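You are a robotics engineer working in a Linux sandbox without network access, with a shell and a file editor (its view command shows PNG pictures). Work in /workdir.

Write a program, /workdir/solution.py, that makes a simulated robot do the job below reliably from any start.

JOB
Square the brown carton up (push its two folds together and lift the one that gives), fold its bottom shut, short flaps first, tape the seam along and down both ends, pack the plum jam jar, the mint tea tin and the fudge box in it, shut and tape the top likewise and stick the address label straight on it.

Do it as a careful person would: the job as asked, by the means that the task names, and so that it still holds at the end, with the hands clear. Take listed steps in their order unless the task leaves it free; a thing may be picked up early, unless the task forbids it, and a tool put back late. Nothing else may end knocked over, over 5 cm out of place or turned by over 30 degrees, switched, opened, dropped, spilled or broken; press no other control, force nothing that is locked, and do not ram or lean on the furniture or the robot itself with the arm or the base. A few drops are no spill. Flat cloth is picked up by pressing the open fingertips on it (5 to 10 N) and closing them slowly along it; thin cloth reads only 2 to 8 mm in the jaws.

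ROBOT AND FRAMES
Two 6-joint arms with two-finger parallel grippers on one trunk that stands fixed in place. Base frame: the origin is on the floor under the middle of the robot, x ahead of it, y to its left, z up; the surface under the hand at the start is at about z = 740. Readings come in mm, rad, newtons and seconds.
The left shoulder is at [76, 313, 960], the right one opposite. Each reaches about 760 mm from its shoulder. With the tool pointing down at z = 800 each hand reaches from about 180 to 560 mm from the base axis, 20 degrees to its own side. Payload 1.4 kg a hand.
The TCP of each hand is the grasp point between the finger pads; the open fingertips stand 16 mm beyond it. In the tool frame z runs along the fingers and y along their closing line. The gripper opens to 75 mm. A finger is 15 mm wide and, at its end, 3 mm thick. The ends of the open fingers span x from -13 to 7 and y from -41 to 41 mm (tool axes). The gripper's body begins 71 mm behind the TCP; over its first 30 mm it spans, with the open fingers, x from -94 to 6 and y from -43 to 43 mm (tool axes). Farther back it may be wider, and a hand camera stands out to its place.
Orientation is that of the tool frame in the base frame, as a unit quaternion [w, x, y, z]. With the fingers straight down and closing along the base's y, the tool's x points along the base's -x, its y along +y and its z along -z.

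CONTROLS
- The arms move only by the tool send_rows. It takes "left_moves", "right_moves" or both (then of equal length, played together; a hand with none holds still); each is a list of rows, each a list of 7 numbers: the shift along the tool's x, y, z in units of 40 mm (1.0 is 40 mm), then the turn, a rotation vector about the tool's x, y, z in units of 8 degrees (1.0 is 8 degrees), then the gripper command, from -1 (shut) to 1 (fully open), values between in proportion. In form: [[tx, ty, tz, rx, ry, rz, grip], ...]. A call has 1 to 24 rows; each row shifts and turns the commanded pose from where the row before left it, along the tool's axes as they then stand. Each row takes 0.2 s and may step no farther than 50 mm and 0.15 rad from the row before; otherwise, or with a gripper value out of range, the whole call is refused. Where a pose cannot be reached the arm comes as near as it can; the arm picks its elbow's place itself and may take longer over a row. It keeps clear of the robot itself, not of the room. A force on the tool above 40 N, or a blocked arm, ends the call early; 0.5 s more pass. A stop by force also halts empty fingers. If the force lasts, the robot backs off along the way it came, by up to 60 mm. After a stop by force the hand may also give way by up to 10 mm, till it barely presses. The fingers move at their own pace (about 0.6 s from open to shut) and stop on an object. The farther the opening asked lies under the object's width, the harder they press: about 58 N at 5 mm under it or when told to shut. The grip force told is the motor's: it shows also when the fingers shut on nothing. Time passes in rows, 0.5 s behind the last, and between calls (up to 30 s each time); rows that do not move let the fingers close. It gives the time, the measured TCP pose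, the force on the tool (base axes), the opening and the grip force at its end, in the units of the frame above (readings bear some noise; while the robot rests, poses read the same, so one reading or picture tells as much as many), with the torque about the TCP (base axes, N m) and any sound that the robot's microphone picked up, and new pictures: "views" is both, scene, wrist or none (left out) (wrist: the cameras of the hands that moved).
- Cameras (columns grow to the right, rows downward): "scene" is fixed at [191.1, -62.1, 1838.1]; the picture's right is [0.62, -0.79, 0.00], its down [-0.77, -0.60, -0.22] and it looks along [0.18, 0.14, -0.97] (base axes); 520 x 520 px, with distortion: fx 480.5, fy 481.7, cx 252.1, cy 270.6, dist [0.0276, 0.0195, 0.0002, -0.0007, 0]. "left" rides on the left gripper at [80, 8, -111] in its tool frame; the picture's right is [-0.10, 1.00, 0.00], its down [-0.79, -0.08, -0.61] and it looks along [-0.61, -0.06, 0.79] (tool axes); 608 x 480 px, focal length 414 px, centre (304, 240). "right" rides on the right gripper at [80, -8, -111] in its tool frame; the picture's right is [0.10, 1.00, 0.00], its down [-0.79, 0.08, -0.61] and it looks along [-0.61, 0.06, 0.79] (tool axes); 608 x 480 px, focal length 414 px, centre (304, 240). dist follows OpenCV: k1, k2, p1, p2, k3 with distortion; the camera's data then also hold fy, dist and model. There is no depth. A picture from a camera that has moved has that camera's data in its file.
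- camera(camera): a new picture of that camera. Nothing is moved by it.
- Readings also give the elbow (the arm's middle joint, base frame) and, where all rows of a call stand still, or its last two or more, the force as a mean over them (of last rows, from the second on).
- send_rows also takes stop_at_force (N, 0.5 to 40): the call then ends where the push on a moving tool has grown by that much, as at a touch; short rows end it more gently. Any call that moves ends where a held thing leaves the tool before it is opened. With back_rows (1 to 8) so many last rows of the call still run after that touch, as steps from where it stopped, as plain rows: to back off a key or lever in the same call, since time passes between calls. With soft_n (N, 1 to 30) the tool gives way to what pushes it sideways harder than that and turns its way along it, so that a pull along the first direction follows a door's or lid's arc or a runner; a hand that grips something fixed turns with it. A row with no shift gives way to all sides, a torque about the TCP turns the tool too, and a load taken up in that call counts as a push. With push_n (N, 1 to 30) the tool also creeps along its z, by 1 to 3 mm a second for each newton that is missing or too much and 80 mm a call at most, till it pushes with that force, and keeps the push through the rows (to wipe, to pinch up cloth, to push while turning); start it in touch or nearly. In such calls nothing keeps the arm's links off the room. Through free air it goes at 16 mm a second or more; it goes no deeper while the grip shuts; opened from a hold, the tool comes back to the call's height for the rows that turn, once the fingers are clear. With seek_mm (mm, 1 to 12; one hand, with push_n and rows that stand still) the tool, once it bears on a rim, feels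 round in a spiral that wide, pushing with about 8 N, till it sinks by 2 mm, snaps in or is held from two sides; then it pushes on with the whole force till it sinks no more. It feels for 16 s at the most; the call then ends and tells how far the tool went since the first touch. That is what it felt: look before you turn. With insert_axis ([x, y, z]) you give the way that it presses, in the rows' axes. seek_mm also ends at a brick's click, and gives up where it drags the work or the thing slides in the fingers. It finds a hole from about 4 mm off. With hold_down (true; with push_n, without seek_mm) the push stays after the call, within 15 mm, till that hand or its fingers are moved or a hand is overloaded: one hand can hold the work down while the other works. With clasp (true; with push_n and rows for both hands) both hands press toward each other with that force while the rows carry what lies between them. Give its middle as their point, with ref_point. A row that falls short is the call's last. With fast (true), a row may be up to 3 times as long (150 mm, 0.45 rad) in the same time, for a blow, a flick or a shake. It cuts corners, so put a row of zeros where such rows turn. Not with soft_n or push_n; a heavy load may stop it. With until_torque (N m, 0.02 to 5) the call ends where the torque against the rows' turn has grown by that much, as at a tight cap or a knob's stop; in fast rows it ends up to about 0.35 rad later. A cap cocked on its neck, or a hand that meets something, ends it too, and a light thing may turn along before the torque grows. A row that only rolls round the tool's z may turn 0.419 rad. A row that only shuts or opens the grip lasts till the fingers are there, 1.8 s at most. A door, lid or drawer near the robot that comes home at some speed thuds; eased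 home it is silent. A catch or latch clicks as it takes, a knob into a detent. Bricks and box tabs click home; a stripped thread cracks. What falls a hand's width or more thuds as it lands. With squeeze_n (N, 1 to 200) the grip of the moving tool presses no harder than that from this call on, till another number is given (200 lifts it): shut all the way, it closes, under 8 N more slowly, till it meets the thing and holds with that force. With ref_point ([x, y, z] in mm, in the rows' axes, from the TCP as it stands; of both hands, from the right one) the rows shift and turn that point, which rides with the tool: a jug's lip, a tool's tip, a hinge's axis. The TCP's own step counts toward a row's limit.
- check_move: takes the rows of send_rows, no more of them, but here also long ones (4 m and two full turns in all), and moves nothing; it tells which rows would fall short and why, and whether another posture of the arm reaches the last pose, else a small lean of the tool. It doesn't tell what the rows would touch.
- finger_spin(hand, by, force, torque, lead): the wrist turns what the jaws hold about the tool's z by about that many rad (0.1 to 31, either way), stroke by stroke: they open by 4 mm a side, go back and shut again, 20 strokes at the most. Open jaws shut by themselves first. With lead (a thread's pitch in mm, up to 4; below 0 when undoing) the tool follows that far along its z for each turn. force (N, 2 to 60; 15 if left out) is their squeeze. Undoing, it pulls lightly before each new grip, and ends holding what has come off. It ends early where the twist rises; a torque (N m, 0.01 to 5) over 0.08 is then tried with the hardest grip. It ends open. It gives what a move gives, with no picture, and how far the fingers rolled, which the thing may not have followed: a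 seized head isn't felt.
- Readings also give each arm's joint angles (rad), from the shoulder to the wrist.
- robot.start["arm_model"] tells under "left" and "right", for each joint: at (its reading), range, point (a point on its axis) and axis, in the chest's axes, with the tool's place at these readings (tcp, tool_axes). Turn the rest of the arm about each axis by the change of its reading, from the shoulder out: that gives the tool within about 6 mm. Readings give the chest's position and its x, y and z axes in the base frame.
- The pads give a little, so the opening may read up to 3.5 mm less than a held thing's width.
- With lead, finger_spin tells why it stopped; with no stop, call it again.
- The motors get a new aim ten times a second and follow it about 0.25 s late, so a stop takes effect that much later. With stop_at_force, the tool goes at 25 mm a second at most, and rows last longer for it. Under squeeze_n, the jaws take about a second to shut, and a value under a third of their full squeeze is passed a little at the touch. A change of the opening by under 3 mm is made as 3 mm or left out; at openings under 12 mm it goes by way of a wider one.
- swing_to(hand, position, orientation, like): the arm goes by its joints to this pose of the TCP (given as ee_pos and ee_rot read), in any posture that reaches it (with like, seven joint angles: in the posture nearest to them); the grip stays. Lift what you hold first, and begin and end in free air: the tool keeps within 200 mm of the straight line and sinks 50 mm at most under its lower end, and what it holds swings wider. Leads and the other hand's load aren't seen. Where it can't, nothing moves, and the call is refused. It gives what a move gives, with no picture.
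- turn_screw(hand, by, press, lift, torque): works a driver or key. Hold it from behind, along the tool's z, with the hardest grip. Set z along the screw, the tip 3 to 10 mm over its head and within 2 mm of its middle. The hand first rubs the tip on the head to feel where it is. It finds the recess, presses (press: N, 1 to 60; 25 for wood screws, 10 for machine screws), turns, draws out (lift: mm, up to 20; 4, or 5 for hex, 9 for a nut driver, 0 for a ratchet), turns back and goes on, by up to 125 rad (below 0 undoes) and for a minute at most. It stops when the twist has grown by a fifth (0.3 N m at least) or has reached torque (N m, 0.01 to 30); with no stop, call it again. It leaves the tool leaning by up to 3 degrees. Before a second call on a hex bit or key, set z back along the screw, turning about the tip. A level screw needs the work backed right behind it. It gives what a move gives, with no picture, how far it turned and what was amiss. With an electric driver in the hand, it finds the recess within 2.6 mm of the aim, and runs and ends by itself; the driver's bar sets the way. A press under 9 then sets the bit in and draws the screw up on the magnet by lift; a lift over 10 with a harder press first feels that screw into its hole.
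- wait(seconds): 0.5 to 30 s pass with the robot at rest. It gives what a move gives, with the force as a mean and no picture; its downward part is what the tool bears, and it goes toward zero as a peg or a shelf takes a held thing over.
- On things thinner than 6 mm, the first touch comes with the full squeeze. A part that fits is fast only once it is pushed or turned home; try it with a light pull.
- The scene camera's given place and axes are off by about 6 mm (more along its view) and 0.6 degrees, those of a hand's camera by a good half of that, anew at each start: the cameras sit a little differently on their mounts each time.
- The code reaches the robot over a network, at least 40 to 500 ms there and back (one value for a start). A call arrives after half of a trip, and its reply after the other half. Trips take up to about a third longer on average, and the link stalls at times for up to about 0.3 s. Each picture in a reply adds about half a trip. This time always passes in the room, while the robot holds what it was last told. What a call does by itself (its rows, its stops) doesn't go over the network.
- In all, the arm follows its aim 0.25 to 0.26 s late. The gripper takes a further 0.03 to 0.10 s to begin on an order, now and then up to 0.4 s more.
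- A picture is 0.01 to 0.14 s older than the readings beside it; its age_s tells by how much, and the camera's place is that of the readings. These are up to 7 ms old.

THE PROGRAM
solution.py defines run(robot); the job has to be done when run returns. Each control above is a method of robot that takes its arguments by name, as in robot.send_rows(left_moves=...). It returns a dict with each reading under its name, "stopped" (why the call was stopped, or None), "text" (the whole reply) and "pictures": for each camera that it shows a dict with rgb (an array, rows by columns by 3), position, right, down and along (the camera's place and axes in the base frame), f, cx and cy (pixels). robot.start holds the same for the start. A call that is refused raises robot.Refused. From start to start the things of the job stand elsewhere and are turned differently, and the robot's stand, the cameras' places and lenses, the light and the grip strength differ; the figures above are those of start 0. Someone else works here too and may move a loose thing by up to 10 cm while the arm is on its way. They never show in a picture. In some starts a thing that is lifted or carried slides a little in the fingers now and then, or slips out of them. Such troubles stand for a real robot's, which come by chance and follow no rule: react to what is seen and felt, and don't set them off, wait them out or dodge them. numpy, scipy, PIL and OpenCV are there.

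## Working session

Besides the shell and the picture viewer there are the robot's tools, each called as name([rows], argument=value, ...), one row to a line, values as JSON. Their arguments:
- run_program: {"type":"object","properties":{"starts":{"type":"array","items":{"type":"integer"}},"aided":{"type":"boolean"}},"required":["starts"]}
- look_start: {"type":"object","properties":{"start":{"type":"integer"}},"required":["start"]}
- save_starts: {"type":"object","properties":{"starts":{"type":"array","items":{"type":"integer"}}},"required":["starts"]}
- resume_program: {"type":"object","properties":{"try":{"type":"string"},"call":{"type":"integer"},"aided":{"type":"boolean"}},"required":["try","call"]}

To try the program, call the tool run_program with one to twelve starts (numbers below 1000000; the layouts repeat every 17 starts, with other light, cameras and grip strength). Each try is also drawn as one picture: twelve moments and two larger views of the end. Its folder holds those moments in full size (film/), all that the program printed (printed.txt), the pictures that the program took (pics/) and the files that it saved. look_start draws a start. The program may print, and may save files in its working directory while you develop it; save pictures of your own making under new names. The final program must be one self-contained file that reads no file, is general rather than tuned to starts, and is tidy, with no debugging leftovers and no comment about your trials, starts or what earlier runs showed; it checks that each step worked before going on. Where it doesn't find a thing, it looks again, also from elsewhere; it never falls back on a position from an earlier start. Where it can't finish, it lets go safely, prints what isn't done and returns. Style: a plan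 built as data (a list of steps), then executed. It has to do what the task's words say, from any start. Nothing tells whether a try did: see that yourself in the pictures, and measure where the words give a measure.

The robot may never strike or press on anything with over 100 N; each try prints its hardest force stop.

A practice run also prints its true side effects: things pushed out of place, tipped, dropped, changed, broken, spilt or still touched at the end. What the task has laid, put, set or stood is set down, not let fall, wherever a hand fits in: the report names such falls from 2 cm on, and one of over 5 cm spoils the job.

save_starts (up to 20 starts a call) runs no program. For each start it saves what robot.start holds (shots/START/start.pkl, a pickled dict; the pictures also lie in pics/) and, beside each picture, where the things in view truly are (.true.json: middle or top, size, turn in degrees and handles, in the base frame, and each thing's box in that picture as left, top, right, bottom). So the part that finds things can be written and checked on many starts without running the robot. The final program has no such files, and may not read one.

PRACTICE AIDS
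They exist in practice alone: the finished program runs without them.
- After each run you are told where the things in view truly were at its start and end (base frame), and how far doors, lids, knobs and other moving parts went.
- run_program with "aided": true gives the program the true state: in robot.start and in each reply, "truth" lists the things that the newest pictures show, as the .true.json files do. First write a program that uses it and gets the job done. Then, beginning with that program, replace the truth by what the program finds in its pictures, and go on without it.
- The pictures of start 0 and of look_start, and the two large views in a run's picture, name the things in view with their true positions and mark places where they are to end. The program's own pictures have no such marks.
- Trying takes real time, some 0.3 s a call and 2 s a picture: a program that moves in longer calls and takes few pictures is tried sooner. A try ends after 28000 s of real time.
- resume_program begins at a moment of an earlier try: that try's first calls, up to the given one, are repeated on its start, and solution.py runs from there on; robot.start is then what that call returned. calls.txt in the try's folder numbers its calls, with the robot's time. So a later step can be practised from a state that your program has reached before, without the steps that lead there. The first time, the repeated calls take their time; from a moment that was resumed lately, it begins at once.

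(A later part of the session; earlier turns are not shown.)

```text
truly, at the start (base frame, mm): brown carton middle [477.0, 86.0, 742.0], turned -82.0 degrees; plum jam jar middle [600.0, 461.0, 778.0], turned -44.0 degrees; brown carton inside top [433.0, 80.0, 818.0], turned -82.0 degrees; mint tea tin middle [676.0, 388.0, 779.0], turned -44.0 degrees; fudge box middle [581.0, 362.0, 764.0], turned -42.0 degrees; address label middle [524.0, -250.0, 815.0], turned -97.0 degrees; brown carton back bottom flap middle [409.0, -75.0, 751.0], turned to 0.0 degrees (shut 90.0, open 0.0); brown carton front bottom flap middle [389.0, 74.0, 742.0], turned to 0.0 degrees (shut 90.0, open 0.0); brown carton left bottom flap middle [388.0, 109.0, 748.0], turned to 0.0 degrees (shut 90.0, open 0.0); brown carton back wall middle [497.0, -63.0, 751.0], turned to 178.0 degrees (shut 90.0, open 0.0); brown carton left wall middle [472.0, 121.0, 748.0], turned to 2.0 degrees (shut 90.0, open 0.0); brown carton back top flap middle [585.0, -51.0, 751.0], turned to 0.0 degrees (shut 90.0, open 0.0); label feeder middle [550.0, -254.0, 777.0], turned -97.0 degrees; brown carton front top flap middle [565.0, 98.0, 742.0], turned to 0.0 degrees (shut 90.0, open 0.0); brown carton left top flap middle [557.0, 132.0, 748.0], turned to 0.0 degrees (shut 90.0, open 0.0)
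truly, at the end (base frame, mm): brown carton middle [482.0, 146.0, 792.0], turned -12.0 degrees; address label middle [463.0, 44.0, 845.0], turned -102.0 degrees; brown carton left top flap middle [395.0, 87.0, 839.0], turned to 90.0 degrees (shut 90.0, open 0.0); brown carton back top flap middle [461.0, 33.0, 843.0], turned to 90.2 degrees (shut 90.0, open 0.0); brown carton front top flap middle [474.0, 109.0, 843.0], turned to 90.3 degrees (shut 90.0, open 0.0); brown carton left wall middle [358.0, 94.0, 792.0], turned to 88.6 degrees (shut 90.0, open 0.0); brown carton back wall middle [453.0, -5.0, 792.0], turned to 91.4 degrees (shut 90.0, open 0.0); brown carton right top flap middle [539.0, 55.0, 839.0], turned to 89.9 degrees (shut 90.0, open 0.0); brown carton left bottom flap middle [395.0, 87.0, 745.0], turned to 89.7 degrees (shut 90.0, open 0.0); brown carton right wall middle [577.0, 48.0, 792.0], turned to 88.6 degrees (shut 90.0, open 0.0); label feeder middle [550.0, -254.0, 777.0], turned -97.0 degrees; blue tape gun middle [493.0, -421.0, 769.0], turned 2.0 degrees; gift tray middle [612.0, 394.0, 746.0], turned -44.0 degrees
truly, parts that move: brown carton back bottom flap turns from 90 (shut) to 0 (open) degrees: 0 at the start, -10.8 to 90.3 on the way, 90 at the end; brown carton front bottom flap turns from 90 (shut) to 0 (open) degrees: 0 at the start, 0 to 90.3 on the way, 90 at the end; brown carton left bottom flap turns from 90 (shut) to 0 (open) degrees: 0 at the start, 0 to 101.5 on the way, 89.7 at the end; brown carton back wall turns from 90 (shut) to 0 (open) degrees: 178 at the start, 45 to 178 on the way, 91.4 at the end; brown carton left wall turns from 90 (shut) to 0 (open) degrees: 2 at the start, 2 to 135 on the way,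 88.6 at the end; brown carton back top flap turns from 90 (shut) to 0 (open) degrees: 0 at the start, -0.4 to 90.3 on the way, 90.2 at the end; brown carton front top flap turns from 90 (shut) to 0 (open) degrees: 0 at the start, -1.9 to 90.3 on the way, 90.3 at the end; brown carton left top flap turns from 90 (shut) to 0 (open) degrees: 0 at the start, 0 to 161.3 on the way, 90 at the end

start 235: the program ran to its end; ended at 1631 s after 786 calls; force stops 0; side effects: none; picture: runs/106_start235/film.png
truly, at the start (base frame, mm): brown carton middle [319.0, 164.0, 742.0], turned -99.0 degrees; plum jam jar middle [442.0, 366.0, 778.0], turned 87.0 degrees; brown carton inside top [275.0, 171.0, 818.0], turned -99.0 degrees; mint tea tin middle [449.0, 470.0, 779.0], turned 87.0 degrees; fudge box middle [531.0, 415.0, 764.0], turned 89.0 degrees; address label middle [461.0, -262.0, 815.0], turned -76.0 degrees; brown carton back wall middle [295.0, 16.0, 751.0], turned to 178.0 degrees (shut 90.0, open 0.0); brown carton back bottom flap middle [207.0, 30.0, 751.0], turned to 0.0 degrees (shut 90.0, open 0.0); brown carton back top flap middle [383.0, 2.0, 751.0], turned to 0.0 degrees (shut 90.0, open 0.0); brown carton left bottom flap middle [240.0, 212.0, 748.0], turned to 0.0 degrees (shut 90.0, open 0.0); brown carton left wall middle [324.0, 199.0, 748.0], turned to 2.0 degrees (shut 90.0, open 0.0); brown carton front bottom flap middle [231.0, 178.0, 742.0], turned to 0.0 degrees (shut 90.0, open 0.0); brown carton front top flap middle [406.0, 150.0, 742.0], turned to 0.0 degrees (shut 90.0, open 0.0); brown carton left top flap middle [408.0, 185.0, 748.0], turned to 0.0 degrees (shut 90.0, open 0.0); gift tray middle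 [486.0, 418.0, 746.0], turned 87.0 degrees; label feeder middle [486.0, -255.0, 777.0], turned -76.0 degrees
truly, at the end (base frame, mm): brown carton middle [479.0, 100.0, 792.0], turned -25.0 degrees; address label middle [439.0, 9.0, 845.0], turned -115.0 degrees; brown carton left top flap middle [382.0, 62.0, 839.0], turned to 90.0 degrees (shut 90.0, open 0.0); brown carton back top flap middle [434.0, -6.0, 843.0], turned to 90.3 degrees (shut 90.0, open 0.0); brown carton left wall middle [347.0, 77.0, 792.0], turned to 88.5 degrees (shut 90.0, open 0.0); brown carton front top flap middle [463.0, 66.0, 843.0], turned to 90.3 degrees (shut 90.0, open 0.0); brown carton back wall middle [418.0, -40.0, 792.0], turned to 91.5 degrees (shut 90.0, open 0.0); brown carton right top flap middle [515.0, -2.0, 839.0], turned to 90.0 degrees (shut 90.0, open 0.0); brown carton left bottom flap middle [382.0, 62.0, 745.0], turned to 89.7 degrees (shut 90.0, open 0.0); label feeder middle [486.0, -255.0, 777.0], turned -76.0 degrees; brown carton back bottom flap middle [434.0, -6.0, 742.0], turned to 90.0 degrees (shut 90.0, open 0.0); brown carton right wall middle [550.0, -17.0, 792.0], turned to 88.5 degrees (shut 90.0, open 0.0); gift tray middle [486.0, 418.0, 746.0], turned 87.0 degrees; blue tape gun middle [374.0, -457.0, 769.0], turned -11.0 degrees; carton leaflet middle [710.0, -7.0, 873.0], turned -84.0 degrees
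truly, parts that move: brown carton back wall turns from 90 (shut) to 0 (open) degrees: 178 at the start, 45 to 178 on the way, 91.5 at the end; brown carton back bottom flap turns from 90 (shut) to 0 (open) degrees: 0 at the start, -17.7 to 90.3 on the way, 90 at the end; brown carton back top flap turns from 90 (shut) to 0 (open) degrees: 0 at the start, -4.4 to 90.3 on the way, 90.3 at the end; brown carton left bottom flap turns from 90 (shut) to 0 (open) degrees: 0 at the start, -0.4 to 104.6 on the way, 89.7 at the end; brown carton left wall turns from 90 (shut) to 0 (open) degrees: 2 at the start, 2 to 135 on the way, 88.5 at the end; brown carton front bottom flap turns from 90 (shut) to 0 (open) degrees: 0 at the start, -2.9 to 90.3 on the way, 90 at the end; brown carton front top flap turns from 90 (shut) to 0 (open) degrees: 0 at the start, -0.4 to 90.3 on the way, 90.3 at the end; brown carton left top flap turns from 90 (shut) to 0 (open) degrees: 0 at the start, -0.9 to 161.7 on the way, 90 at the end

start 237: the program ran to its end; ended at 1527 s after 711 calls; force stops 0; side effects: none; picture: runs/106_start237/film.png
truly, at the start (base frame, mm): brown carton middle [451.0, -6.0, 742.0], turned -93.0 degrees; plum jam jar middle [617.0, 356.0, 778.0], turned -118.0 degrees; brown carton inside top [406.0, -4.0, 818.0], turned -93.0 degrees; mint tea tin middle [567.0, 263.0, 779.0], turned -118.0 degrees; fudge box middle [516.0, 348.0, 764.0], turned -116.0 degrees; address label middle [460.0, -367.0, 815.0], turned -88.0 degrees; brown carton back bottom flap middle [355.0, -152.0, 751.0], turned to 0.0 degrees (shut 90.0, open 0.0); brown carton back wall middle [443.0, -156.0, 751.0], turned to 178.0 degrees (shut 90.0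, open 0.0); brown carton front bottom flap middle [362.0, -2.0, 742.0], turned to 0.0 degrees (shut 90.0, open 0.0); brown carton left bottom flap middle [367.0, 33.0, 748.0], turned to 0.0 degrees (shut 90.0, open 0.0); brown carton left wall middle [452.0, 29.0, 748.0], turned to 2.0 degrees (shut 90.0, open 0.0); brown carton back top flap middle [532.0, -160.0, 751.0], turned to 0.0 degrees (shut 90.0, open 0.0); brown carton front top flap middle [539.0, -11.0, 742.0], turned to 0.0 degrees (shut 90.0, open 0.0); brown carton left top flap middle [537.0, 25.0, 748.0], turned to 0.0 degrees (shut 90.0, open 0.0); label feeder middle [486.0, -366.0, 777.0], turned -88.0 degrees; gift tray middle [556.0, 326.0, 746.0], turned -118.0 degrees
truly, at the end (base frame, mm): brown carton middle [493.0, 118.0, 792.0], turned -15.0 degrees; address label middle [474.0, 19.0, 845.0], turned -106.0 degrees; brown carton left top flap middle [406.0, 63.0, 839.0], turned to 90.0 degrees (shut 90.0, open 0.0); brown carton back top flap middle [470.0, 5.0, 843.0], turned to 90.3 degrees (shut 90.0, open 0.0); brown carton front top flap middle [484.0, 81.0, 843.0], turned to 90.3 degrees (shut 90.0, open 0.0); brown carton left wall middle [369.0, 71.0, 792.0], turned to 87.5 degrees (shut 90.0, open 0.0); brown carton back wall middle [460.0, -32.0, 792.0], turned to 92.5 degrees (shut 90.0, open 0.0); brown carton right top flap middle [548.0, 23.0, 839.0], turned to 89.9 degrees (shut 90.0, open 0.0); brown carton back bottom flap middle [470.0, 5.0, 742.0], turned to 90.0 degrees (shut 90.0, open 0.0); brown carton right wall middle [585.0, 14.0, 792.0], turned to 87.5 degrees (shut 90.0, open 0.0); label feeder middle [486.0, -366.0, 777.0], turned -88.0 degrees; gift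 tray middle [556.0, 326.0, 746.0], turned -118.0 degrees
truly, parts that move: brown carton back bottom flap turns from 90 (shut) to 0 (open) degrees: 0 at the start, -10.3 to 90.3 on the way, 90 at the end; brown carton back wall turns from 90 (shut) to 0 (open) degrees: 178 at the start, 45 to 178 on the way, 92.5 at the end; brown carton front bottom flap turns from 90 (shut) to 0 (open) degrees: 0 at the start, 0 to 90.3 on the way, 90 at the end; brown carton left bottom flap turns from 90 (shut) to 0 (open) degrees: 0 at the start, 0 to 106.7 on the way, 89.7 at the end; brown carton left wall turns from 90 (shut) to 0 (open) degrees: 2 at the start, 2 to 135 on the way, 87.5 at the end; brown carton back top flap turns from 90 (shut) to 0 (open) degrees: 0 at the start, -1.4 to 90.3 on the way, 90.3 at the end; brown carton front top flap turns from 90 (shut) to 0 (open) degrees: 0 at the start, -0.7 to 90.3 on the way, 90.3 at the end; brown carton left top flap turns from 90 (shut) to 0 (open) degrees: 0 at the start, 0 to 162.2 on the way, 90 at the end
```

```bash
cd /workdir && tools/t 106
```

```text
## 221 (L0) DONE
13: NOTE 325 heard: rip, rip, snap
27: NOTE 647 heard: snap
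## 222 (L1) LEFT OFF fold the bottom's second long flap the flap does not give
10: NOTE 231 right hand out of reach, approached as far as the arm can: row 15 (row 15: the arm c
11: the flap does not give
11: NOTE 291 right hand out of reach, approached as far as the arm can: row 10 (row 10: the arm c
11: the flap does not give
## 223 (L2) DONE
13: NOTE 328 heard: snap
27: the gun has swung round in the fingers
27: NOTE 713 heard: snap
## 224 (L3) DONE
13: NOTE 317 heard: snap
20: the mint tea tin met something on its way into the carton
20: NOTE 495 the left forearm leant on something, up to 5 N
20: NOTE 496 the left forearm leant on something, up to 7 N
20: NOTE 497 the left forearm leant on something, up to 5 N
23: STOP 563 3 (right hand): the arm was blocked (hand on something outside); the commanded pose
27: NOTE 704 heard: snap
## 225 (L4) DONE
13: NOTE 366 heard: snap
18: STOP 419 5 (left hand): the held thing left the tool; the commanded pose is now the measured
18: the fudge box slipped out of the fingers
27: NOTE 708 heard: snap
## 226 (L5) DONE
13: NOTE 338 heard: snap
20: the mint tea tin met something on its way into the carton
27: NOTE 697 heard: snap
## 227 (L6) DONE
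13: NOTE 315 heard: snap
20: NOTE 500 left hand out of reach, approached as far as the arm can: row 1 (row 1: the arm can'
27: NOTE 656 heard: snap
## 229 (L8) DONE
13: NOTE 330 heard: snap
19: the plum jam jar met something on its way into the carton
20: the mint tea tin met something on its way into the carton
27: NOTE 681 heard: snap, rip, snap
## 231 (L10) DONE
13: NOTE 318 heard: snap
27: NOTE 640 heard: snap
## 233 (L12) DONE
13: NOTE 334 heard: snap
27: NOTE 699 heard: snap
## 235 (L14) DONE
13: NOTE 382 heard: snap
27: NOTE 709 heard: snap, rip, snap
## 237 (L16) DONE
13: NOTE 314 heard: snap
27: NOTE 633 heard: snap
```

```bash
cd /workdir && cat src/flaps.py && awk '/^-- 9/{p=1} p' runs/106_start222/out.txt | cut -c1-230 | head -70
```

```text
# ---------------------------------------------------------------- folding the flaps

FOLD_FORCE = np.array([(12.5, 9, 10.5), (8.5, 5.5, 3.8)] * 2)  # at 28, 55 and 85 degrees
FOLD_TO = vec(90, 104, 90, 104)
PUSH_RADIUS = vec(60, 56, 60, 56)
SPRING_BACK, SHUT = vec(14, 28, 42, 58), -5
STRADDLE, CREASE_DEPTH, CREASE_TO = 64.0, 34.0, 168.0
HALF_SHUT = 49.0
CATCH_ANGLE = 41.0  # from here on a long flap keeps the short ones down


def folded(carton, angles):
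    """The carton with flaps at these angles; a short flap wedges it square as it goes in."""
    flaps = carton.flaps.copy()
    flaps[list(angles)] = list(angles.values())
    slack = np.clip((80 - flaps[[1, 3]].max()) / max(80 - carton.flaps[[1, 3]].max(), 1), 0.3, 1)
    return Carton(carton.T, 90 + (carton.shear - 90) * slack, flaps)


def pinches(along, slant, side, depth=22):
    """Grasps of a flap, in its frame."""
    return pose(np.c_[along, 0 * along - BOARD / 2, 0 * along + FLAP - depth], ry(slant) @ rz(side) @ FINGERS_DOWN)


def finger_edges(opening):
    """Both ends of each edge of the fingers' front parts, one finger after the other."""
    end = np.array([(6.5, 0, 15.5), (6.5, 3, 15.5), (-5.5, 3, 15.5), (-5.5, 0, 15.5)]) + opening / 2 * Y
    root = np.array([(6.5, 0, -40), (6.5, 20, -40), (-57, 20, -40), (-57, 0, -40)]) + opening / 2 * Y
    edges = np.array([np.vstack([end, end]), np.vstack([np.roll(end, 1, 0), root])])
    return np.hstack([edges, edges * vec(1, -1, 1)])


def underside(R, opening, inward):
    """The fingers' lowest corner, and the height of their underside over it at every 2 mm inward from there."""
    edges = finger_edges(opening)
    toe = edges[0, (edges[0] @ R[:, 2, :, None])[..., 0].argmin(1)]
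    a, b = (edges[:, None] - toe[:, None]) @ np.swapaxes(R, 1, 2)
    share = (np.arange(0, 25, 2)[:, None, None] - a @ inward) / ((b - a) @ inward + 1e-9)
    return toe, np.where(abs(share - 0.5) <= 0.501, a[..., 2] + share * (b - a)[..., 2], 99).min(-1).T


def plan_fold(job, hand, opening, carton, k, places=(-30, 0, 30), holder=None):
    """A hand's way with a flap: it bears down on the flap's edge, so that the table holds the carton, then on its face."""
    start = carton.flaps[k]
    angles = np.r_[start, start, start + (FOLD_TO[k] - start) * np.linspace(0, 1, 10) ** 1.2, FOLD_TO[k] - SPRING_BACK]
    stages = [folded(carton, {k: a}) for a in angles]
    faces = np.array([c.frames()[4 + k] for c in stages])
    poses = tip_at(apply(faces[0], FLAP * Z), ATTITUDES)
    sink = give(hand, poses, Z) * FOLD_FORCE[k, 0]
    usable = (margin(ik(hand, poses)) > 0) & (sink < 90)
    if not usable.any():
        raise Failed(f"the {hand} hand does not reach the flap")
    attitudes = ATTITUDES[usable]
    toe, heights = underside(attitudes, opening, carton.frames()[k, :3, 1])
    slopes = np.minimum(np.degrees(np.arctan(np.diff(heights) / 2)), 90 - start)
    ledge = np.cumprod(slopes <= 40, 1)
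    half = ledge.sum(1) // 2 * 2
    rating = (12 - half) / 6 + np.maximum((slopes * ledge).max(1) - 20, 0) / 20 + sink[usable] / 120
    tilt, along, n = grid((-20, 0, 20), places, np.flatnonzero((half >= 6) & (heights.min(1) > -0.1)))
    n = n.astype(int)
    R = np.stack([from_rotvec(np.outer(tilt * np.clip(a / 90, 0, 1), faces[0, :3, 0])) @ attitudes[n] for a in angles], 1)
    over, under = half[n, None], heights[n, half[n] // 2, None]
    on_face = np.clip((np.maximum.accumulate(angles) - 74) / (FOLD_TO[k] - 78), 0, 1) if start < 66 else np.ones(len(angles))
    radius = (FLAP - over * sin(angles) - under * cos(angles)) * (1 - on_face) + PUSH_RADIUS[k] * on_face
    radius -= (np.maximum.accumulate(angles) - angles) / 8
    edges = np.linspace(*finger_edges(opening), 9).reshape(-1, 3)
    edges = (edges - toe[n, None])[:, None] @ (np.swapaxes(R, -1, -2) @ faces[:, :3, :3])
    stand_off = np.maximum(np.where(edges[..., 2] < FLAP - radius[..., None], edges[..., 1], 0).max(-1),
                           (over * cos(angles) - under * sin(angles)) * (1 - on_face))
    spots = np.stack(np.broadcast_arrays(along[:, None], -BOARD - stand_off, radius), -1)
    paths = faces @ pose(spots) @ turned(np.swapaxes(faces[:, :3, :3], 1, 2) @ R) @ pose(-toe[n, None])
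    paths[:, :2] = shifted(paths[:, :2], np.outer((40, 8), Z))
    cost = rating[n] + abs(tilt) / 100 + abs(along) / 150 + stand_off[:, SHUT] / 12
    cost += np.sum(((stand_off < 0.5) & (angles < 68))[:, :SHUT], 1) / 2
    avoid = [c.shapes(but=(4 + k,) if k % 2 else (4, 5, 6, 7) if a > 60 else (4 + k, 5, 7)) for c, a in zip(stages, angles)]
    gone = body(OTHER[hand], PARKED, 0)
    others = [holder if a < CATCH_ANGLE + 10 and holder is not None else gone for a in np.maximum.accumulate(angles)]
    return hand, opening, job.best(hand, paths, opening, cost, want=10, avoid=avoid, others=others, but=("carton",)), angles


def plan_crease(job, hand, carton, k):
    """The jaws go down astride a short wall, the inner finger taking the flap along, and pinch the fold."""
    def plan(tilt):
        along, slant, side = grid(range(-48, 49, 8), range(-50, 51, 5), (0, 180))
        R = rx(-tilt) @ ry(slant) @ rz(side) @ FINGERS_DOWN
        across = rx(-tilt) @ Y
        inner = np.array([(0, 44, 85), (0, 44, 42), (0, 36, -26), CREASE_DEPTH * vec(0, sin(CREASE_TO), cos(CREASE_TO))])
        narrow = max(inner[-1] @ across, 6) + 2 * BOARD
        way = inner - np.outer((STRADDLE, STRADDLE, STRADDLE, narrow - 2 * BOARD), across) / 2
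        paths = carton.frames()[k] @ tip_at(way + HALF_DEPTH[k] * Z + along[:, None, None] * X, R[:, None])
        cost = abs(along) / 150 + abs(slant) / 100 + abs(tilt) / 40
        avoid = [carton.shapes(but=(k, 4 + k))] * 4
        return hand, narrow, job.best(hand, paths, STRADDLE - 10, cost, want=18, avoid=avoid, but=("arm", "carton"))

    return job.best_of(plan, zip(range(-8, 33, 8)))


def plan_hold_down(job, hand, carton, held, k, aside):
    """A fingertip's way to press a half open flap down and to leave it as long flap k comes."""
    angles = np.linspace(carton.flaps[held], min(FOLD_TO[held], 94), 4)[[0, 0, 0, 1, 2, 3, 3, 3]]
    faces = np.array([folded(carton, {held: a}).frames()[4 + held] for a in angles])
    along, n = grid((-36, -24, -12, 0, 12, 24, 36), np.flatnonzero(LEAN <= 60))
    R = ATTITUDES[n.astype(int), None]
    spots = carried(faces, np.c_[along, 0 * along - BOARD, 0 * along + 52]).swapaxes(0, 1)
    paths = touch_at(spots + np.outer((50, 8, 0, 0, 0, 0, 20, 35), Z), -faces[:, :3, 1], R)
    paths = paths @ pose(np.outer((25, 0, 0, 0, 0, 0, 10, 50), -Z))
    standing_by = carton.shapes(but=(4 + held,) if held % 2 else (4 + held, 5, 7))
    coming = [folded(carton, {k: a}).shapes()[4 + k] for a in (30, 48, 65)]
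    cost = abs(along) / 200 + aside * (1 - SIDE[hand] * R[:, 0, 1, 2])
    return job.best(hand, paths, 0, cost, want=20, avoid=[standing_by] * 5 + [standing_by + coming] * 3,
                    also=[[folded(carton, {held: a}).shapes()[4 + held]] for a in angles], but=("arm", "carton"))


def plan_long_flap(job, carton, held, longs):
    def plan(aside, hand, k):
        hold = plan_hold_down(job, OTHER[hand], carton, held, k, aside)
        holder = body(OTHER[hand], ik(OTHER[hand], hold[[5, 7]]), 0).reshape(-1, 4)
        places = np.sign(carton.frames()[k, :3, 0] @ carton.frames()[held, :3, 1]) * vec(30, 55, 75) if held % 2 else (-30, 0, 30)
        return k, hold, job.best_of(lambda opening: plan_fold(job, hand, opening, folded(carton, {held: 90}), k, places, holder), zip((0, 30)))

    return job.best_of(plan, itertools.product((0.5, 2, 0), HANDS, longs), 2 * len(longs))


def press_flap(job, k, hand, opening, path, angles, pause=None):
    """Press a flap shut, harder where it resists; pause is called when it has come to CATCH_ANGLE."""
    job.travel(hand, path[0], opening)
    job.ease(**{hand: path[1]})
    forces = np.interp(angles, (28, 55, 85), FOLD_FORCE[k]) * np.clip((angles - angles[0] + 8) / (max(angles[0], 0) + 8), 0, 1)
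    forces[SHUT + 1:] = forces[SHUT] * vec(0.5, 0.25, 0, 0)
    toe = finger_edges(opening)[0]
    toe = toe[apply(path[2], toe)[:, 2].argmin()]
    heights = carried(path[2:SHUT + 1], toe)[:, 2]
    first, middle = 2, max(np.abs(angles[:SHUT] - CATCH_ANGLE).argmin(), 2)
    for scale in (1, 1.2, 1.4):
        pressing = np.array([loaded(hand, T, -scale * force * Z) for T, force in zip(path, forces)])
        job.move(step=7, hold=1, **{hand: pressing[first:middle + 1]})
        first, reached = middle, np.interp(-apply(job.arms[hand].pose, toe)[2], -heights, angles[2:SHUT + 1])
        if reached > CATCH_ANGLE - 10:
            break
    if reached < CATCH_ANGLE - 22:
        job.move(step=10, **{hand: [*pressing[middle:1:-1], path[1], path[0]]})
        raise Failed("the flap does not give")
    if pause:
        pause()
    job.move(step=6, hold=1, **{hand: pressing[middle + 1:SHUT + 1]})
    job.expect(folded(job.carton, {k: HALF_SHUT}))
    return [*pressing[SHUT + 1:], shifted(path[-1], 60 * Z)]


def fold_flap(job, k):
    fold = job.best_of(lambda *how: plan_fold(job, *how, job.carton, k), itertools.product(HANDS, (0, 30)))
    job.park(OTHER[fold[0]])
    job.move(step=12, **{fold[0]: press_flap(job, k, *fold)})


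def fold_long_flap(job, held, longs):
    """Fold one of the long flaps, while the other hand holds down a flap that has sprung half open, and with it the carton."""
    k, hold, fold = plan_long_flap(job, job.carton, held, longs)
    holder = OTHER[fold[0]]

    def let_go():
        job.move(step=14, **{holder: hold[-2:]})
        job.things["carton"] += folded(job.carton, {k: CATCH_ANGLE + 10}).shapes()[4 + k:5 + k]
        job.park(holder)

    job.park(fold[0])
    job.travel(holder, hold[0], 0)
    job.ease(**{holder: hold[1]})
    job.move(step=7, hold=1, **{holder: loaded(holder, hold[2:6], np.outer(np.linspace(0, FOLD_FORCE[held, 2], 4), -Z))})
    job.move(step=12, **{fold[0]: press_flap(job, k, *fold, let_go)})
    job.expect(folded(job.carton, {1: 84}))


def crease_flap(job, k):
    """A flap springs back by nearly half, so one that is pinched flat against its wall stays shut."""
    hand, narrow, path = job.best_of(lambda hand: plan_crease(job, hand, job.carton, k), zip(HANDS))
    job.park(OTHER[hand])
    job.travel(hand, path[0], STRADDLE)
    job.ease(**{hand: path[1]})
    job.move(step=8, hold=1, **{hand: loaded(hand, path[2], -2 * Z)})
    job.move(step=2, hold=1, opening=narrow, ramp=True, squeeze=200, **{hand: path[3]})
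    job.move(step=2.5, hold=1, opening=STRADDLE, ramp=True, **{hand: path[2]})
    job.move(step=14, **{hand: path[0]})
    job.expect(folded(job.carton, {k: 88}))


def plan_spreading(job, carton, bend):
    """Each hand's way from within against the long flap on its side, and the direction in which it pushes."""
    ways = {}
    for hand, k in zip(HANDS, (2, 0) if carton.T[1, 1] > 0 else (0, 2)):
        stages = [folded(carton, {k: carton.flaps[k] + a}) for a in (12, 12, 0, -bend / 2, -bend)]
        faces = np.array([c.frames()[4 + k] for c in stages])
        along, n = grid((-40, 0, 40), np.flatnonzero(LEAN <= 50))
        spots = carried(faces, np.c_[along, 0 * along, 0 * along + FLAP - 18]).swapaxes(0, 1)
        paths = touch_at(spots + np.outer((55, 0, 0, 0, 0), Z), faces[:, :3, 1], ATTITUDES[n.astype(int), None])
        other = body("left", ik("left", ways["left"][0]), 0).reshape(-1, 4) if ways else None
        ways[hand] = job.best(hand, paths, 0, abs(along) / 60, also=[c.shapes() for c in (carton, carton, *stages[2:])], other=other,
                              but=("carton",) if ways else ("arm", "carton")), -carton.frames()[k, :3, 1]
    return ways


def spread_long_flaps(job):
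    """Bend both long flaps outward at once, so that the pushes cancel; one that leans in bars the short flaps' way."""
    lean = max(job.carton.flaps[[0, 2]].max(), 3)
    ways = plan_spreading(job, job.carton, 14 + 1.8 * lean)
    job.reach({h: P[0] for h, (P, _) in ways.items()}, 0)
    job.ease(**{h: P[1] for h, (P, _) in ways.items()})
    pushing = {h: loaded(h, P[2:], np.outer((0, 5, 6), out)) for h, (P, out) in ways.items()}
    job.move(step=6, hold=4, **pushing)
    job.move(step=10, **{h: [*pushing[h][1::-1], *P[1::-1]] for h, (P, _) in ways.items()})
    job.expect(folded(job.carton, {k: job.carton.flaps[k] - lean - 2 for k in (0, 2)}))
-- 9 fold the bottom's far short flap
     218 [435 1 866] y-11 sh88 [-3 54 1 88] | err 4 0° sh0 fl[-1 0 1 1]
== mark 10 call 218 t 563.1 real 869
-- 10 fold the bottom's first long flap
  NOTE 231 right hand out of reach, approached as far as the arm can: row 15 (row 15: the arm can't take that pose from this posture; short by 8.0 mm and 0.017 r
     244 [436 2 866] y-12 sh88 [-2 87 48 89]
== mark 11 call 244 t 628.0 real 956
-- 11 fold the bottom's second long flap
trouble as I fold the bottom's second long flap: the flap does not give
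     272 [436 2 866] y-12 sh88 [ 0 87 53 89]
-- 11 fold the bottom's second long flap
trouble as I fold the bottom's second long flap: the flap does not give
  NOTE 291 right hand out of reach, approached as far as the arm can: row 10 (row 10: the arm can't take that pose from this posture; short by 4.0 mm and 0.017 r
     300 [437 2 866] y-12 sh88 [-2 88 53 89]
-- 11 fold the bottom's second long flap
trouble as I fold the bottom's second long flap: the flap does not give
     327 [437 1 866] y-12 sh87 [-2 88 53 89] | err 4 1° sh-0 fl[-1 0 0 2]
-- 11 fold the bottom's second long flap
trouble as I fold the bottom's second long flap: the flap does not give
     355 [436 1 866] y-12 sh87 [-2 87 53 89]
-- 11 fold the bottom's second long flap
trouble as I fold the bottom's second long flap: the flap does not give
     382 [437 -1 866] y-12 sh88 [-2 87 54 89]
-- 11 fold the bottom's second long flap
trouble as I fold the bottom's second long flap: the flap does not give
     409 [437 0 866] y-12 sh87 [-2 88 54 90]
-- 11 fold the bottom's second long flap
trouble as I fold the bottom's second long flap: the flap does not give
     437 [437 -1 866] y-12 sh88 [-2 87 55 88]
GAVE UP the flap does not give
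LEFT OFF fold the bottom's second long flap the flap does not give
```

```bash
cd /workdir && cat src/arm.py && cat tools/common.py && ls runs/106_start222 && grep -n "" runs/106_start222/trace.txt | awk -F: '$2 ~ /^ *2(5[0-9]|6[0-9]) /' | cut -c1-220 | head -40
```

```text
# ---------------------------------------------------------------- moving the arms

FRICTION_LAG = np.radians([0.25, 0.55, 0.54, 0.45, 0.42, 0.32])
ROWS_PER_CALL = 24
CAMERA_PLACE = vec(80, 0, -111)
SIGHT_ANGLE = 21.0
PARKED = vec(-0.52, -0.6, 2.0, 1.15, 0.87, -1.5)


class Arm:
    """One arm. Its aim and pose are true ones; its command is in terms of the motors' readings."""

    def __init__(self, hand, reply):
        self.hand = hand
        self.offset = np.zeros(6)
        self.mount = np.eye(4)
        self.trim = np.zeros(6)
        self.opening = OPEN
        self.unload()
        self.read(reply)
        self.halt()

    def unload(self):
        self.holds, self.load, self.weight = None, NOTHING, (0.0, np.zeros(3))

    def read(self, reply):
        self.reading = np.array(reply[self.hand + "_joint angles"])[[0, 1, 3, 4, 5, 6]]
        self.width = reply[self.hand + "_grip_width"]

    def halt(self):
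        """After a stop the command is about where the arm stands."""
        self.command, self.aim, self.unsure = fk(self.hand, self.reading), self.pose, True
        self.heading = np.zeros(6)

    def recalibrate(self, offset, mount, shift):
        aim, command = ik(self.hand, self.aim) - self.offset, ik(self.hand, self.command)
        self.offset, self.mount, BASE_SHIFT[self.hand] = offset, mount, shift
        self.aim, self.command = fk(self.hand, aim + offset), fk(self.hand, command)

    @property
    def q(self):
        return self.reading + self.offset

    @property
    def pose(self):
        return fk(self.hand, self.q)

    @property
    def tip(self):
        return apply(self.pose, TIP)

    def balls(self):
        return body(self.hand, self.q, self.width, self.load)

    def effort(self, point=TIP):
        """The force that the arm exerts at a point of the tool, from how far it trails its aim."""
        arms = np.array([torques(self.hand, self.q, f, apply(self.pose, point)) for f in np.eye(3)]).T
        weight = 1 / (STIFFNESS * FRICTION_LAG)
        lag = ik(self.hand, self.aim) - self.q
        return np.linalg.lstsq(arms * weight[:, None], lag * STIFFNESS * weight, rcond=None)[0]

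    def weigh(self):
        weight, middle = self.weight
        self.weight = weight + np.clip(self.effort(middle)[2], -weight / 2, weight / 2), middle

    def learn(self, share):
        """In free air, take a share of what the joints fall short into the coming commands."""
        short = ik(self.hand, self.aim) - self.q
        if np.abs(short).max() < 0.06:
            self.trim = np.clip(self.trim + share * short, -0.06, 0.06)

    def rows(self, aims, openings):
        """The rows that lead through the aims, leaning against the joints' friction."""
        rows, self.trail = [], []
        for T, self.opening in zip(aims, openings):
            q = ik(self.hand, T)
            self.heading = np.clip(self.heading + (q - ik(self.hand, self.aim)) / 0.0015, -1, 1)
            sag = torques(self.hand, q, self.weight[0] * Z, apply(T, self.weight[1])) / STIFFNESS
            order = q - self.offset + self.heading * FRICTION_LAG + self.trim + sag
            command = fk(self.hand, np.clip(order, LOW + 0.01, HIGH - 0.01))
            command = blend(self.command, command, 1 / max(*(gap(self.command, command) / vec(49, 8.5)), 1))
            D = inv(self.command) @ command
            rows.append([*(D[:3, 3] / 40).tolist(), *(rotvec(D[:3, :3]) / 8).tolist(), 2 * self.opening / OPEN - 1])
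            self.command, self.aim = command, T
            self.trail.append((command, T))
        return rows

    def fall_short(self, row):
        """A row that is out of reach is the last one played."""
        (self.command, self.aim), self.unsure = self.trail[row - 1], True


class Body:
    """Both arms, the cameras, and what is known to stand in the way."""

    def __init__(self, robot):
        self.robot = robot
        self.arms = {h: Arm(h, robot.start) for h in HANDS}
        self.things = {"table": [TABLETOP]}
        self.rng = np.random.default_rng(0)
        self.worth, self.moves, self.sounds = 0.0, 0, []
        self.tints, self.scene_error = {}, np.eye(4)

    def call(self, name, **args):
        reply = getattr(self.robot, name)(**args)
        self.moves += name != "camera"
        self.sounds += re.findall(r"\w+", reply.get("heard") or "")
        if "left_joint angles" in reply:
            for arm in self.arms.values():
                arm.read(reply)
        return reply

    def shapes(self, but=()):
        return TRUNK + [s for name, parts in self.things.items() if name not in but for s in parts]

    def move(self, step=25.0, turn=6.0, hold=0, opening=None, ramp=False, squeeze=None, **paths):
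        """Lead one hand or both straight through their poses; with ramp the opening changes in step with them."""
        paths = {h: np.reshape(p, (-1, 4, 4)) for h, p in paths.items()}
        aims = {h: [self.arms[h].aim] for h in paths}
        for k in range(len(next(iter(paths.values())))):
            n = int(max(np.max(gap(aims[h][-1], paths[h][k]) / vec(step, turn)) for h in paths) - 1e-3) + 1
            for h in paths:
                aims[h] += [blend(aims[h][-1], paths[h][k], i / n) for i in range(1, n + 1)]
        openings = {}
        for h in paths:
            shares = np.minimum(np.arange(1, len(aims[h]) + hold) / (len(aims[h]) - 1 if ramp else 1), 1)
            openings[h] = self.arms[h].opening + shares * (0 if opening is None else opening - self.arms[h].opening)
            aims[h] = aims[h][1:] + aims[h][-1:] * hold
            if margin(ik(h, np.array(aims[h]))).min() < -0.1:
                raise Failed(f"the {h} arm cannot reach")
        extra = {"squeeze_n": squeeze} if squeeze else {}
        done = 0
        while done < len(aims[h]):
            rows = {h + "_moves": self.arms[h].rows(aims[h][done:done + ROWS_PER_CALL], openings[h][done:].tolist()) for h in paths}
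            reply, played = self.call("send_rows", **rows, **extra), ROWS_PER_CALL
            short = re.search(r"out of reach.*row (\d+)" + ("" if opening is None else ".*would meet"), reply["text"])
            if short and not reply["stopped"]:
                for h in paths:
                    self.arms[h].fall_short(int(short[1]))
                raise Failed("the arm fell short of its way")
            if reply["stopped"]:
                for h in paths:
                    self.arms[h].halt()
                slipped = re.search(r"row (\d+).*left the tool", reply["stopped"])
                if not slipped:
                    raise Failed(reply["stopped"])
                for arm in (self.arms[h] for h in paths if self.arms[h].holds):
                    what = arm.holds
                    self.lose(arm)
                    raise Failed(f"the {what} slipped out of the fingers")
                played = int(slipped[1])
            done += played

    def grasp(self, hand, narrowest, widest, what, away, squeeze=200):
        """Shut the hand on a thing of a known width; having missed it, open and go away."""
        arm, opening = self.arms[hand], self.arms[hand].opening
        if not (can(self.grip, hand, 0, squeeze) and narrowest < arm.width < widest):
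            self.release(hand, opening, away)
            raise Failed(f"the fingers missed the {what}")
        arm.holds = what
        self.things.pop(what, None)

    def holder(self, what):
        return next((hand for hand in HANDS if self.arms[hand].holds == what), None)

    def grip(self, hand, opening, squeeze=200):
        arm, before = self.arms[hand], np.inf
        self.move(opening=opening, squeeze=squeeze, hold=1, **{hand: arm.aim})
        while squeeze < 200 and arm.width < before - 1:
            before = arm.width
            self.call("wait", seconds=0.5)
        return arm.width

    def release(self, hand, opening, *away):
        """Open the hand and withdraw it. Opening under load shifts the command, so it is set anew afterwards."""
        arm = self.arms[hand]
        arm.unload()
        self.move(hold=1, **{hand: arm.aim})
        self.grip(hand, opening)
        self.move(step=20, **{hand: away})
        self.swing(hand, ik(hand, arm.aim))

    def ease(self, **goals):
        """In free air, go in stages, each of which makes up for what the one before fell short."""
        starts = {h: self.arms[h].aim for h in goals}
        for share in (0.45, 0.75, 1):
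            self.move(step=10, hold=1, **{h: blend(starts[h], T, share) for h, T in goals.items()})
            for h in goals:
                self.arms[h].learn(0.7)

    def swing(self, hand, q):
        """Go by the joints, which also makes the command exactly known."""
        arm = self.arms[hand]
        order = np.clip(q - arm.offset, LOW + 0.05, HIGH - 0.05)
        T = fk(hand, order)
        self.call("swing_to", hand=hand, position=(T[:3, 3] - BASE_SHIFT[hand]).tolist(),
                  like=np.insert(order, 2, 0).tolist(),
                  orientation=np.roll(Rotation.from_matrix(T[:3, :3]).as_quat(), 1).tolist())
        arm.command, arm.aim, arm.unsure = T, fk(hand, order + arm.offset), False

    def room(self, hand, q, opening, but=(), touching=(), holding=(), load=None, other=None, near=(), avoid=()):
        """The clearance of postures from the things, the other arm and the shapes to avoid.

        The fingers may be holding some things, and their tips touching some things and the shapes in near.
        """
        balls = body(hand, q, opening, self.arms[hand].load if load is None else load)
        shapes = [*self.shapes((*but, *touching, *holding)), *avoid]
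        arms = [] if "arm" in but else [Balls(bulky(self.arms[OTHER[hand]].balls() if other is None else other))]
        lean = balls[..., N_TIP:, :].copy()
        lean[..., :N_FINGER - N_TIP, 3] -= 9
        return np.min([clearance(balls, shapes), clearance(bulky(balls), arms), self.own_room(hand, q, opening),
                       clearance(lean, [*near, *(s for n in touching for s in self.things[n])]),
                       clearance(balls[..., N_FINGER:, :], [s for n in holding for s in self.things[n]])], 0)

    def own_room(self, hand, q, opening):
        """The robot keeps off its chest by its own readings, and with a margin."""
        return clearance(body(hand, q - self.arms[hand].offset, opening) - np.r_[BASE_SHIFT[hand], 0], [CHEST], 60) - 10

    def travel(self, hand, T, opening=None, but=()):
        """Go to a pose by a free way, slowly where it is narrow; the fingers move once they are clear."""
        def room(q):
            return np.min([self.room(hand, q, w, but) for w in {arm.width, arm.width if opening is None else opening}], 0)

        arm = self.arms[hand]
        path = find_path(ik(hand, arm.aim), ik(hand, T), lambda q: room(q) - 18, self.rng)
        q = np.vstack([between(a, b, 0.015)[1:] for a, b in zip(path, path[1:])])
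        poses, rooms, kept = fk(hand, q), room(q), [0]
        for k in range(1, len(q) - 1):
            if np.max(gap(poses[kept[-1]], poses[k + 1]) / vec(6, 1)) > np.clip(rooms[k] / 5, 2.5, 6.5):
                kept.append(k)
        cramped = 0 if opening in (None, arm.opening) else np.argmax(rooms[kept] > 15)
        if cramped:
            self.move(step=42, turn=7, **{hand: poses[kept[1:cramped + 1]]})
        self.move(step=42, turn=7, hold=1, opening=opening, **{hand: [*poses[kept[cramped + 1:]], T]})
        if not arm.unsure:
            arm.learn(0.6)
        elif self.room(hand, arm.q, arm.width) > 15:
            self.swing(hand, ik(hand, T))

    def look(self, camera):
        """A picture of a hand's camera or of the scene's, placed where the camera truly is."""
        view = View(self.call("camera", camera=camera)["pictures"][camera])
        view.tint = self.tints.get(camera)
        if camera in HANDS:
            arm = self.arms[camera]
            view.hand, view.reading = camera, arm.reading
            view.held = inv(shifted(fk(camera, arm.reading), -BASE_SHIFT[camera])) @ view.T
            view.T = arm.pose @ view.held @ arm.mount
            view.mask_jaws(arm.width)
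        else:
            view.T = self.scene_error @ view.T
            view.mask_points(apply(CHEST.T, LATTICE * CHEST.half))
        for hand in set(HANDS) - {camera}:
            view.mask_balls(body(hand, self.arms[hand].q, self.arms[hand].width))
        return view

    def choose(self, hand, paths, opening, cost=0.0, want=15.0, also=(), avoid=(), others=(), push=None, **how):
        """Of the paths (options by poses) the one that the arm does with most to spare, and its worth.

        The worth is 0 less the cost where there is plenty of reach and room, and under -5 where either is lacking.
        For each pose, also may list shapes that only the fingertips are to touch, avoid those that nothing is to,
        and others where the other arm is then.
        The aims that make the hand push with a force have to keep off the robot itself, too.
        """
        q = ik(hand, paths)
        reach = margin(q - self.arms[hand].offset).min(-1)
        hope = np.minimum(reach, 0.3) / 0.3 - 1 - cost - 10 * (reach < 0.09)
        order, best = np.argsort(-hope), (None, -5.01)
        for part in np.array_split(order, len(order) // 250 + 1):
            worth = hope[part]
            for k in np.argsort(np.arange(q.shape[1])[::-1] % 3, kind="stable"):
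                part, worth = part[worth > best[1]], worth[worth > best[1]]
                if len(part):
                    then = {name: values[k] for name, values in dict(near=also, avoid=avoid, other=others).items() if values}
                    room = self.room(hand, q[part, k], opening, **how, **then)
                    worth = np.minimum(worth, hope[part] + 2 * np.minimum(room, want) / want - 2 - 5 * (room < 0))
            if len(part) and push is not None:
                aims = ik(hand, loaded(hand, paths[part], push))
                worth -= 6 * ((self.own_room(hand, aims, opening) < 0) | (margin(aims) < 0)).any(1)
            if len(part):
                best = max(best, (part[worth.argmax()], worth.max()), key=lambda option: option[1])
        return best

    def best(self, hand, paths, *args, **how):
        k, worth = self.choose(hand, paths, *args, **how) if len(paths) else (None, -9)
        if worth < -5:
            raise Failed(f"no room or reach for the {hand} hand")
        self.worth += worth
        return paths[k]

    def best_of(self, plan, options, enough=None):
        """Of the plans that can be made for the options (or of the first so many), the one with most to spare."""
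        before, rated = self.worth, []
        for option in options:
            self.worth = before
            with contextlib.suppress(Failed):
                made = plan(*option)
                rated.append((self.worth, made))
            if len(rated) == enough:
                break
        if not rated:
            raise Failed("no room or reach for the hands")
        self.worth, made = max(rated, key=lambda option: option[0])
        return made

    def best_place(self, places, plan, enough=12):
        return self.best_of(lambda *place: (plan(vec(*place)), vec(*place)), places, enough)[1]

    def feel_down(self, **poses):
        """Set the fingertips down from above their poses; gives the poses at the height where they landed."""
        self.ease(**{h: shifted(T, 8 * Z) for h, T in poses.items()})
        self.move(step=4, hold=1, **{h: [T, loaded(h, shifted(T, -2 * Z), -2.5 * Z, TOE)] for h, T in poses.items()})
        return {h: shifted(T, Z * (apply(self.arms[h].pose, TOE) - apply(T, TOE))) for h, T in poses.items()}

    def look_at(self, hand, target, distance, yaw=None, dip=55.0, roll=0.0, but=()):
        """A picture of the target from about that far, looking along yaw and down by dip."""
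        opening = self.arms[hand].opening if self.arms[hand].holds else OPEN
        if yaw is None:
            yaw = bearing(target - arm_base(hand))
        far, turn, tilt, twist = grid((0.85, 1, 1.2), range(-60, 61, 15), range(-24, 25, 12), range(-60, 61, 30))
        R = down(yaw + turn, 90 - dip - tilt, roll + twist) @ ry(SIGHT_ANGLE)
        sight = down(yaw + turn, 90 - dip - tilt)[:, :, 2]
        eye = target - sight * (distance * far)[:, None]
        poses = pose(eye - R @ CAMERA_PLACE, R)
        line = np.linspace(eye, target, 8, axis=1)[:, :-1]
        hidden = clearance(np.insert(line, 3, 50, -1), [Balls(self.arms[OTHER[hand]].balls())]) < 0
        cost = np.abs(turn) / 90 + np.abs(tilt) / 50 + np.abs(twist) / 100 + 2 * np.abs(far - 1) + 2 * hidden
        T, = self.best(hand, poses[:, None], opening, cost, want=35, but=but)
        self.travel(hand, T, opening, but)
        return self.look(hand)

    def park(self, hand):
        """Take a hand out of the way, to where its camera still sees the work."""
        if np.abs(self.arms[hand].q - PARKED).max() > 0.06 or self.arms[hand].opening:
            self.travel(hand, fk(hand, PARKED), 0)

    def reach(self, poses, opening):
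        """Bring both hands to their poses, first the one whose way is free."""
        openings = opening if isinstance(opening, dict) else dict.fromkeys(poses, opening)
        try:
            for hand, T in poses.items():
                self.travel(hand, T, openings[hand])
        except Blocked:
            self.park(list(poses)[-1])
            for hand, T in poses.items():
                self.travel(hand, T, openings[hand])

    def need_room(self, boxes, spare, weight=1.0):
        points = np.vstack([apply(b.T, LATTICE * b.half) for b in boxes])
        room = clearance(np.c_[points, np.zeros(len(points))], self.shapes(("table", "carton")))
        if room < spare:
            raise Failed("no room for the carton")
        self.worth += weight * (min(room, 40) / 40 - 1)

    def on_table(self, points):
        """How far inside the table's edge the points lie."""
        return np.array([cv2.pointPolygonTest(self.table, (p[0], p[1]), True) for p in points])

    def need_table(self, *points):
        if self.on_table(points).min() < 12:
            raise Failed("too near the table's edge")
import sys,pickle,json,glob,os,time
_src=''.join(open('/workdir/'+f).read() for f in open('/workdir/src/ORDER').read().split())
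exec(_src)
np.set_printoptions(precision=1,suppress=True,linewidth=170)
def meas(r,h):
    w=r[h+'_ee_rot']
    return pose(r[h+'_ee_pos'],Rotation.from_quat([*w[1:],w[0]]).as_matrix())
def joints(r,h): return np.array(r[h+'_joint angles'])[[0,1,3,4,5,6]]
def rundir(run):
    run=str(run); n,_,s=run.partition('_')
    return glob.glob(f'/workdir/runs/{int(n):03d}_'+(f'start{s}' if s else '*'))[0]
def loadlog(run): return pickle.load(open(rundir(run)+'/log.pkl','rb'))
def _cls(n): return globals()[n]
class _U(pickle.Unpickler):
    def persistent_load(s,p): return _cls
def load_state(run,name):
    d=_U(open(rundir(run)+f'/state_{name}.pkl','rb')).load()[1]
    BASE_SHIFT.update(d.get('_base',{h:np.zeros(3) for h in HANDS})); return d
def load(f): return _U(open(f,'rb')).load()
TRUTH=pickle.load(open('/workdir/tools/truth.pkl','rb'))
def offline(run,name):
    job=Job.__new__(Job); job.__dict__.update(dict(kinds=dict(KINDS),dropped=set()),**load_state(run,name)); job.worth=0; job.kinds=dict(KINDS)
    for g in goods_to_pack(): job.goods[g.name].way=g.way; job.goods[g.name].nudge=0
    return job
def pic_view(job,path):
    from PIL import Image
    j=json.load(open(path[:-4]+'.json')); j['rgb']=np.array(Image.open(path).convert('RGB')); v=View(j); h=path[:-4].split('_')[-1]; v.tint=job.tints[h]
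    if h=='scene': return v
    r=pickle.load(open('/workdir/shots/0/start.pkl','rb')); a=job.arms[h]; v.hand=h; v.held=inv(meas(r,h))@View(r['pictures'][h]).T
    v.reading=ik(h,shifted(v.T@inv(v.held),BASE_SHIFT[h])); v.T=fk(h,v.reading+a.offset)@v.held@a.mount; v.mask_jaws(OPEN)
    return v
def draw(im,v,segs,col=(255,0,0),S=1):
    for a,b in np.reshape(segs,(-1,2,3)):
        P=np.linspace(a,b,6); ok=apply(inv(v.T),P)[:,2]>20
        if ok.sum()>1: cv2.polylines(im,[(((v.project(P[ok])+.5)*S-.5)*16).astype(np.int32)],False,col,1,cv2.LINE_AA,4)
    return im
def box_edges(b):
    c=apply(b.T,grid((-1,1),(-1,1),(-1,1)).T*b.half)
    return np.array([(c[i],c[j]) for i in range(8) for j in range(i) if bin(i^j).count('1')==1])
def true_base(t):
    """place (x,y,yaw) of the flat carton's lower wall"""
    W={'brown carton':(0,0),'brown carton back wall':(0,-150),'brown carton left wall':(0,35),'brown carton right wall':(0,-185)}
    yaw=t['brown carton inside']['yaw']+90; n=[k for k in W if k in t][0]
    return vec(*(np.array(t[n]['centre'][:2])-rz(yaw)[:2,:2]@W[n]),yaw)
def survey85(s):
    d=load_state(f'85_{s}','survey')
    for v in d['views']+[d['scene']]:
        if v.hand and not hasattr(v,'held'): v.held=inv(fk(v.hand,v.reading))@v.told
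        v.mask=np.ones(v.rgb.shape[:2],np.uint8)
        if v.hand: v.mask_jaws(v.opening); v.mask_balls(v.covers[0].balls)
        else: v.mask_points(apply(CHEST.T,LATTICE*CHEST.half)); v.mask_balls(np.vstack(d['parked']))
    for h in ('left','right',None):
        W=[v for v in d['views']+[d['scene']] if v.hand==h]; t=table_tint(W)
        for v in W: v.tint=t
    return d
def true_places(t):
    P={n:vec(*t[n]['centre'][:2],t[n]['yaw']) for n in ('fudge box','plum jam jar','mint tea tin')}
    P['tray']=vec(*t['gift tray']['centre'][:2],t['gift tray']['yaw']); P['carton']=true_base(t)
    e=t['address label']; P['feeder']=vec(*apply(flat(*e['centre'][:2],e['yaw']+90),-57*X)[:2],e['yaw']+90)
    e=t['blue tape gun']; P['gun']=vec(*e['handles'][0][:2],e['yaw'])
    return P
def job85(s):
    f=f'/tmp/job85_{s}.pkl'; d=survey85(s); job=Job.__new__(Job); job.__dict__.update(d); job.worth=0; job.kinds=dict(KINDS); job.dropped=set(); job.places={}; job.taping_places={}; job.goods={g.name:g for g in goods_to_pack()}; job.gun_in_hand=inv(TAPING_GRASP)
    if not os.path.exists(f):
        V=d['views']; pickle.dump(dict(table=KINDS['table'].refine(V,KINDS['table'].search(V+[d['scene']],(550,-150),400)[0])[0],leaflet=leaflet_place(d['points'],V)),open(f,'wb'))
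    P=pickle.load(open(f,'rb')); P.update(true_places(d['t0'])); job.put('tray',P['tray'])
    for n,p in P.items(): job.put(n,p)
    del job.things['unexplored']; job.expect(lying(P['carton'],2)); return job
def why(job,f,*a):
    job.worth=0
    try: f(job,*a); return '%4.1f'%job.worth
    except Failed as e:
        import traceback; tb=[t.name for t in traceback.extract_tb(e.__traceback__)]; return ' '+[t for t in tb if t.startswith(('plan_','need_'))][-1][5:8]
def layout(s,name='2'):
    for f in sorted(glob.glob(f'/workdir/runs/*_start*/state_{name}.pkl'),reverse=True):
        r,st=re.search(r'runs/(\d+)_start(\d+)',f).groups()
        if int(st)%17==s and int(r)>=91: job=offline(f'{r}_{st}',name); job.tag=f'{r}_{st}'; return job
    job=job85(s); job.tag=f'85_{s}'; return job
def tidy(*a): print(re.sub(r' +',' ',re.sub(r'\.(?=[ \]])','',' '.join(map(str,a)))).replace('[ ','['),flush=True)
def run_pics(run):
    """call number -> (picture path, reply)"""
    P=sorted([p for p in glob.glob(rundir(run)+'/pics/*.png') if int(os.path.basename(p).split('_')[0])>0],key=lambda p:int(os.path.basename(p).split('_')[0]))
    C=[e for e in loadlog(run) if e['name']=='camera']
    assert len(P)==len(C),(len(P),len(C))
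    return {e['n']:(p,e['r']) for e,p in zip(C,P)}
calls.txt
data
film
film.png
log.pkl
out.txt
pics
printed.txt
solution.py
state_1.pkl
state_10.pkl
state_11.pkl
state_2.pkl
state_3.pkl
state_4.pkl
state_5.pkl
state_6.pkl
state_7.pkl
state_8.pkl
state_9.pkl
trace.txt
177:250 fold_long_flap:1776 t650 l [444.9 31. 918.9] F[-0.5 0.5 -9.6] w0
178:251 travel:724 t654 r [ 413.7 -148.7 1206.5] F[ 26.8 6.4 -30.2] w30
179:252 press_flap:1734 t656 r [ 417.5 -153.8 1193.3] F[ 20.1 7.4 -29.9] w30
180:253 press_flap:1734 t657 r [ 420.4 -157.2 1184.9] F[ 14.4 8.1 -29.5] w30
181:254 press_flap:1734 t658 r [ 423.8 -160.8 1178.3] F[ 8. 9.1 -29.3] w30
182:255 press_flap:1743 t664 r [ 446.1 -182.8 1074.7] F[-36.6 22.9 -28.9] w30
183:256 press_flap:1743 t666 r [ 458.4 -167.3 1073.6] F[-39.4 22.2 -32.3] w30
184:257 press_flap:1743 t668 r [ 456.8 -177.2 1057.2] F[-45.1 24.9 -28.6] w30
185:258 press_flap:1743 t670 r [ 453.7 -188.4 1041.9] F[-49.9 28.3 -25.1] w30
186:259 press_flap:1748 t676 r [ 419.6 -169.1 1167.6] F[ 7.4 9.5 -30.2] w30
187:260 press_flap:1748 t678 r [ 410.4 -144.5 1206.9] F[ 34.6 5.6 -31.6] w30
188:261 back_off:2701 t680 l [444.4 64.3 946. ] F[ 0.6 -0.2 0.1] w0
189:262 travel:724 t683 l [ 324. 351.7 1076.7] F[-0.7 0.2 0.9] w0
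190:263 travel:724 t687 r [ 220.8 -339.4 1260.5] F[ 92.9 5.2 -34.7] w0
191:264 travel:724 t688 r [ 220.8 -339.6 1261.2] F[ 92.4 5.3 -34.3] w0
192:265 travel:724 t689 r [ 221. -338.5 1261. ] F[ 92.2 5.6 -34.2] w0
193:269 travel:724 t694 l [ 326.3 160.1 1069.9] F[-0.1 0. 1. ] w75
```

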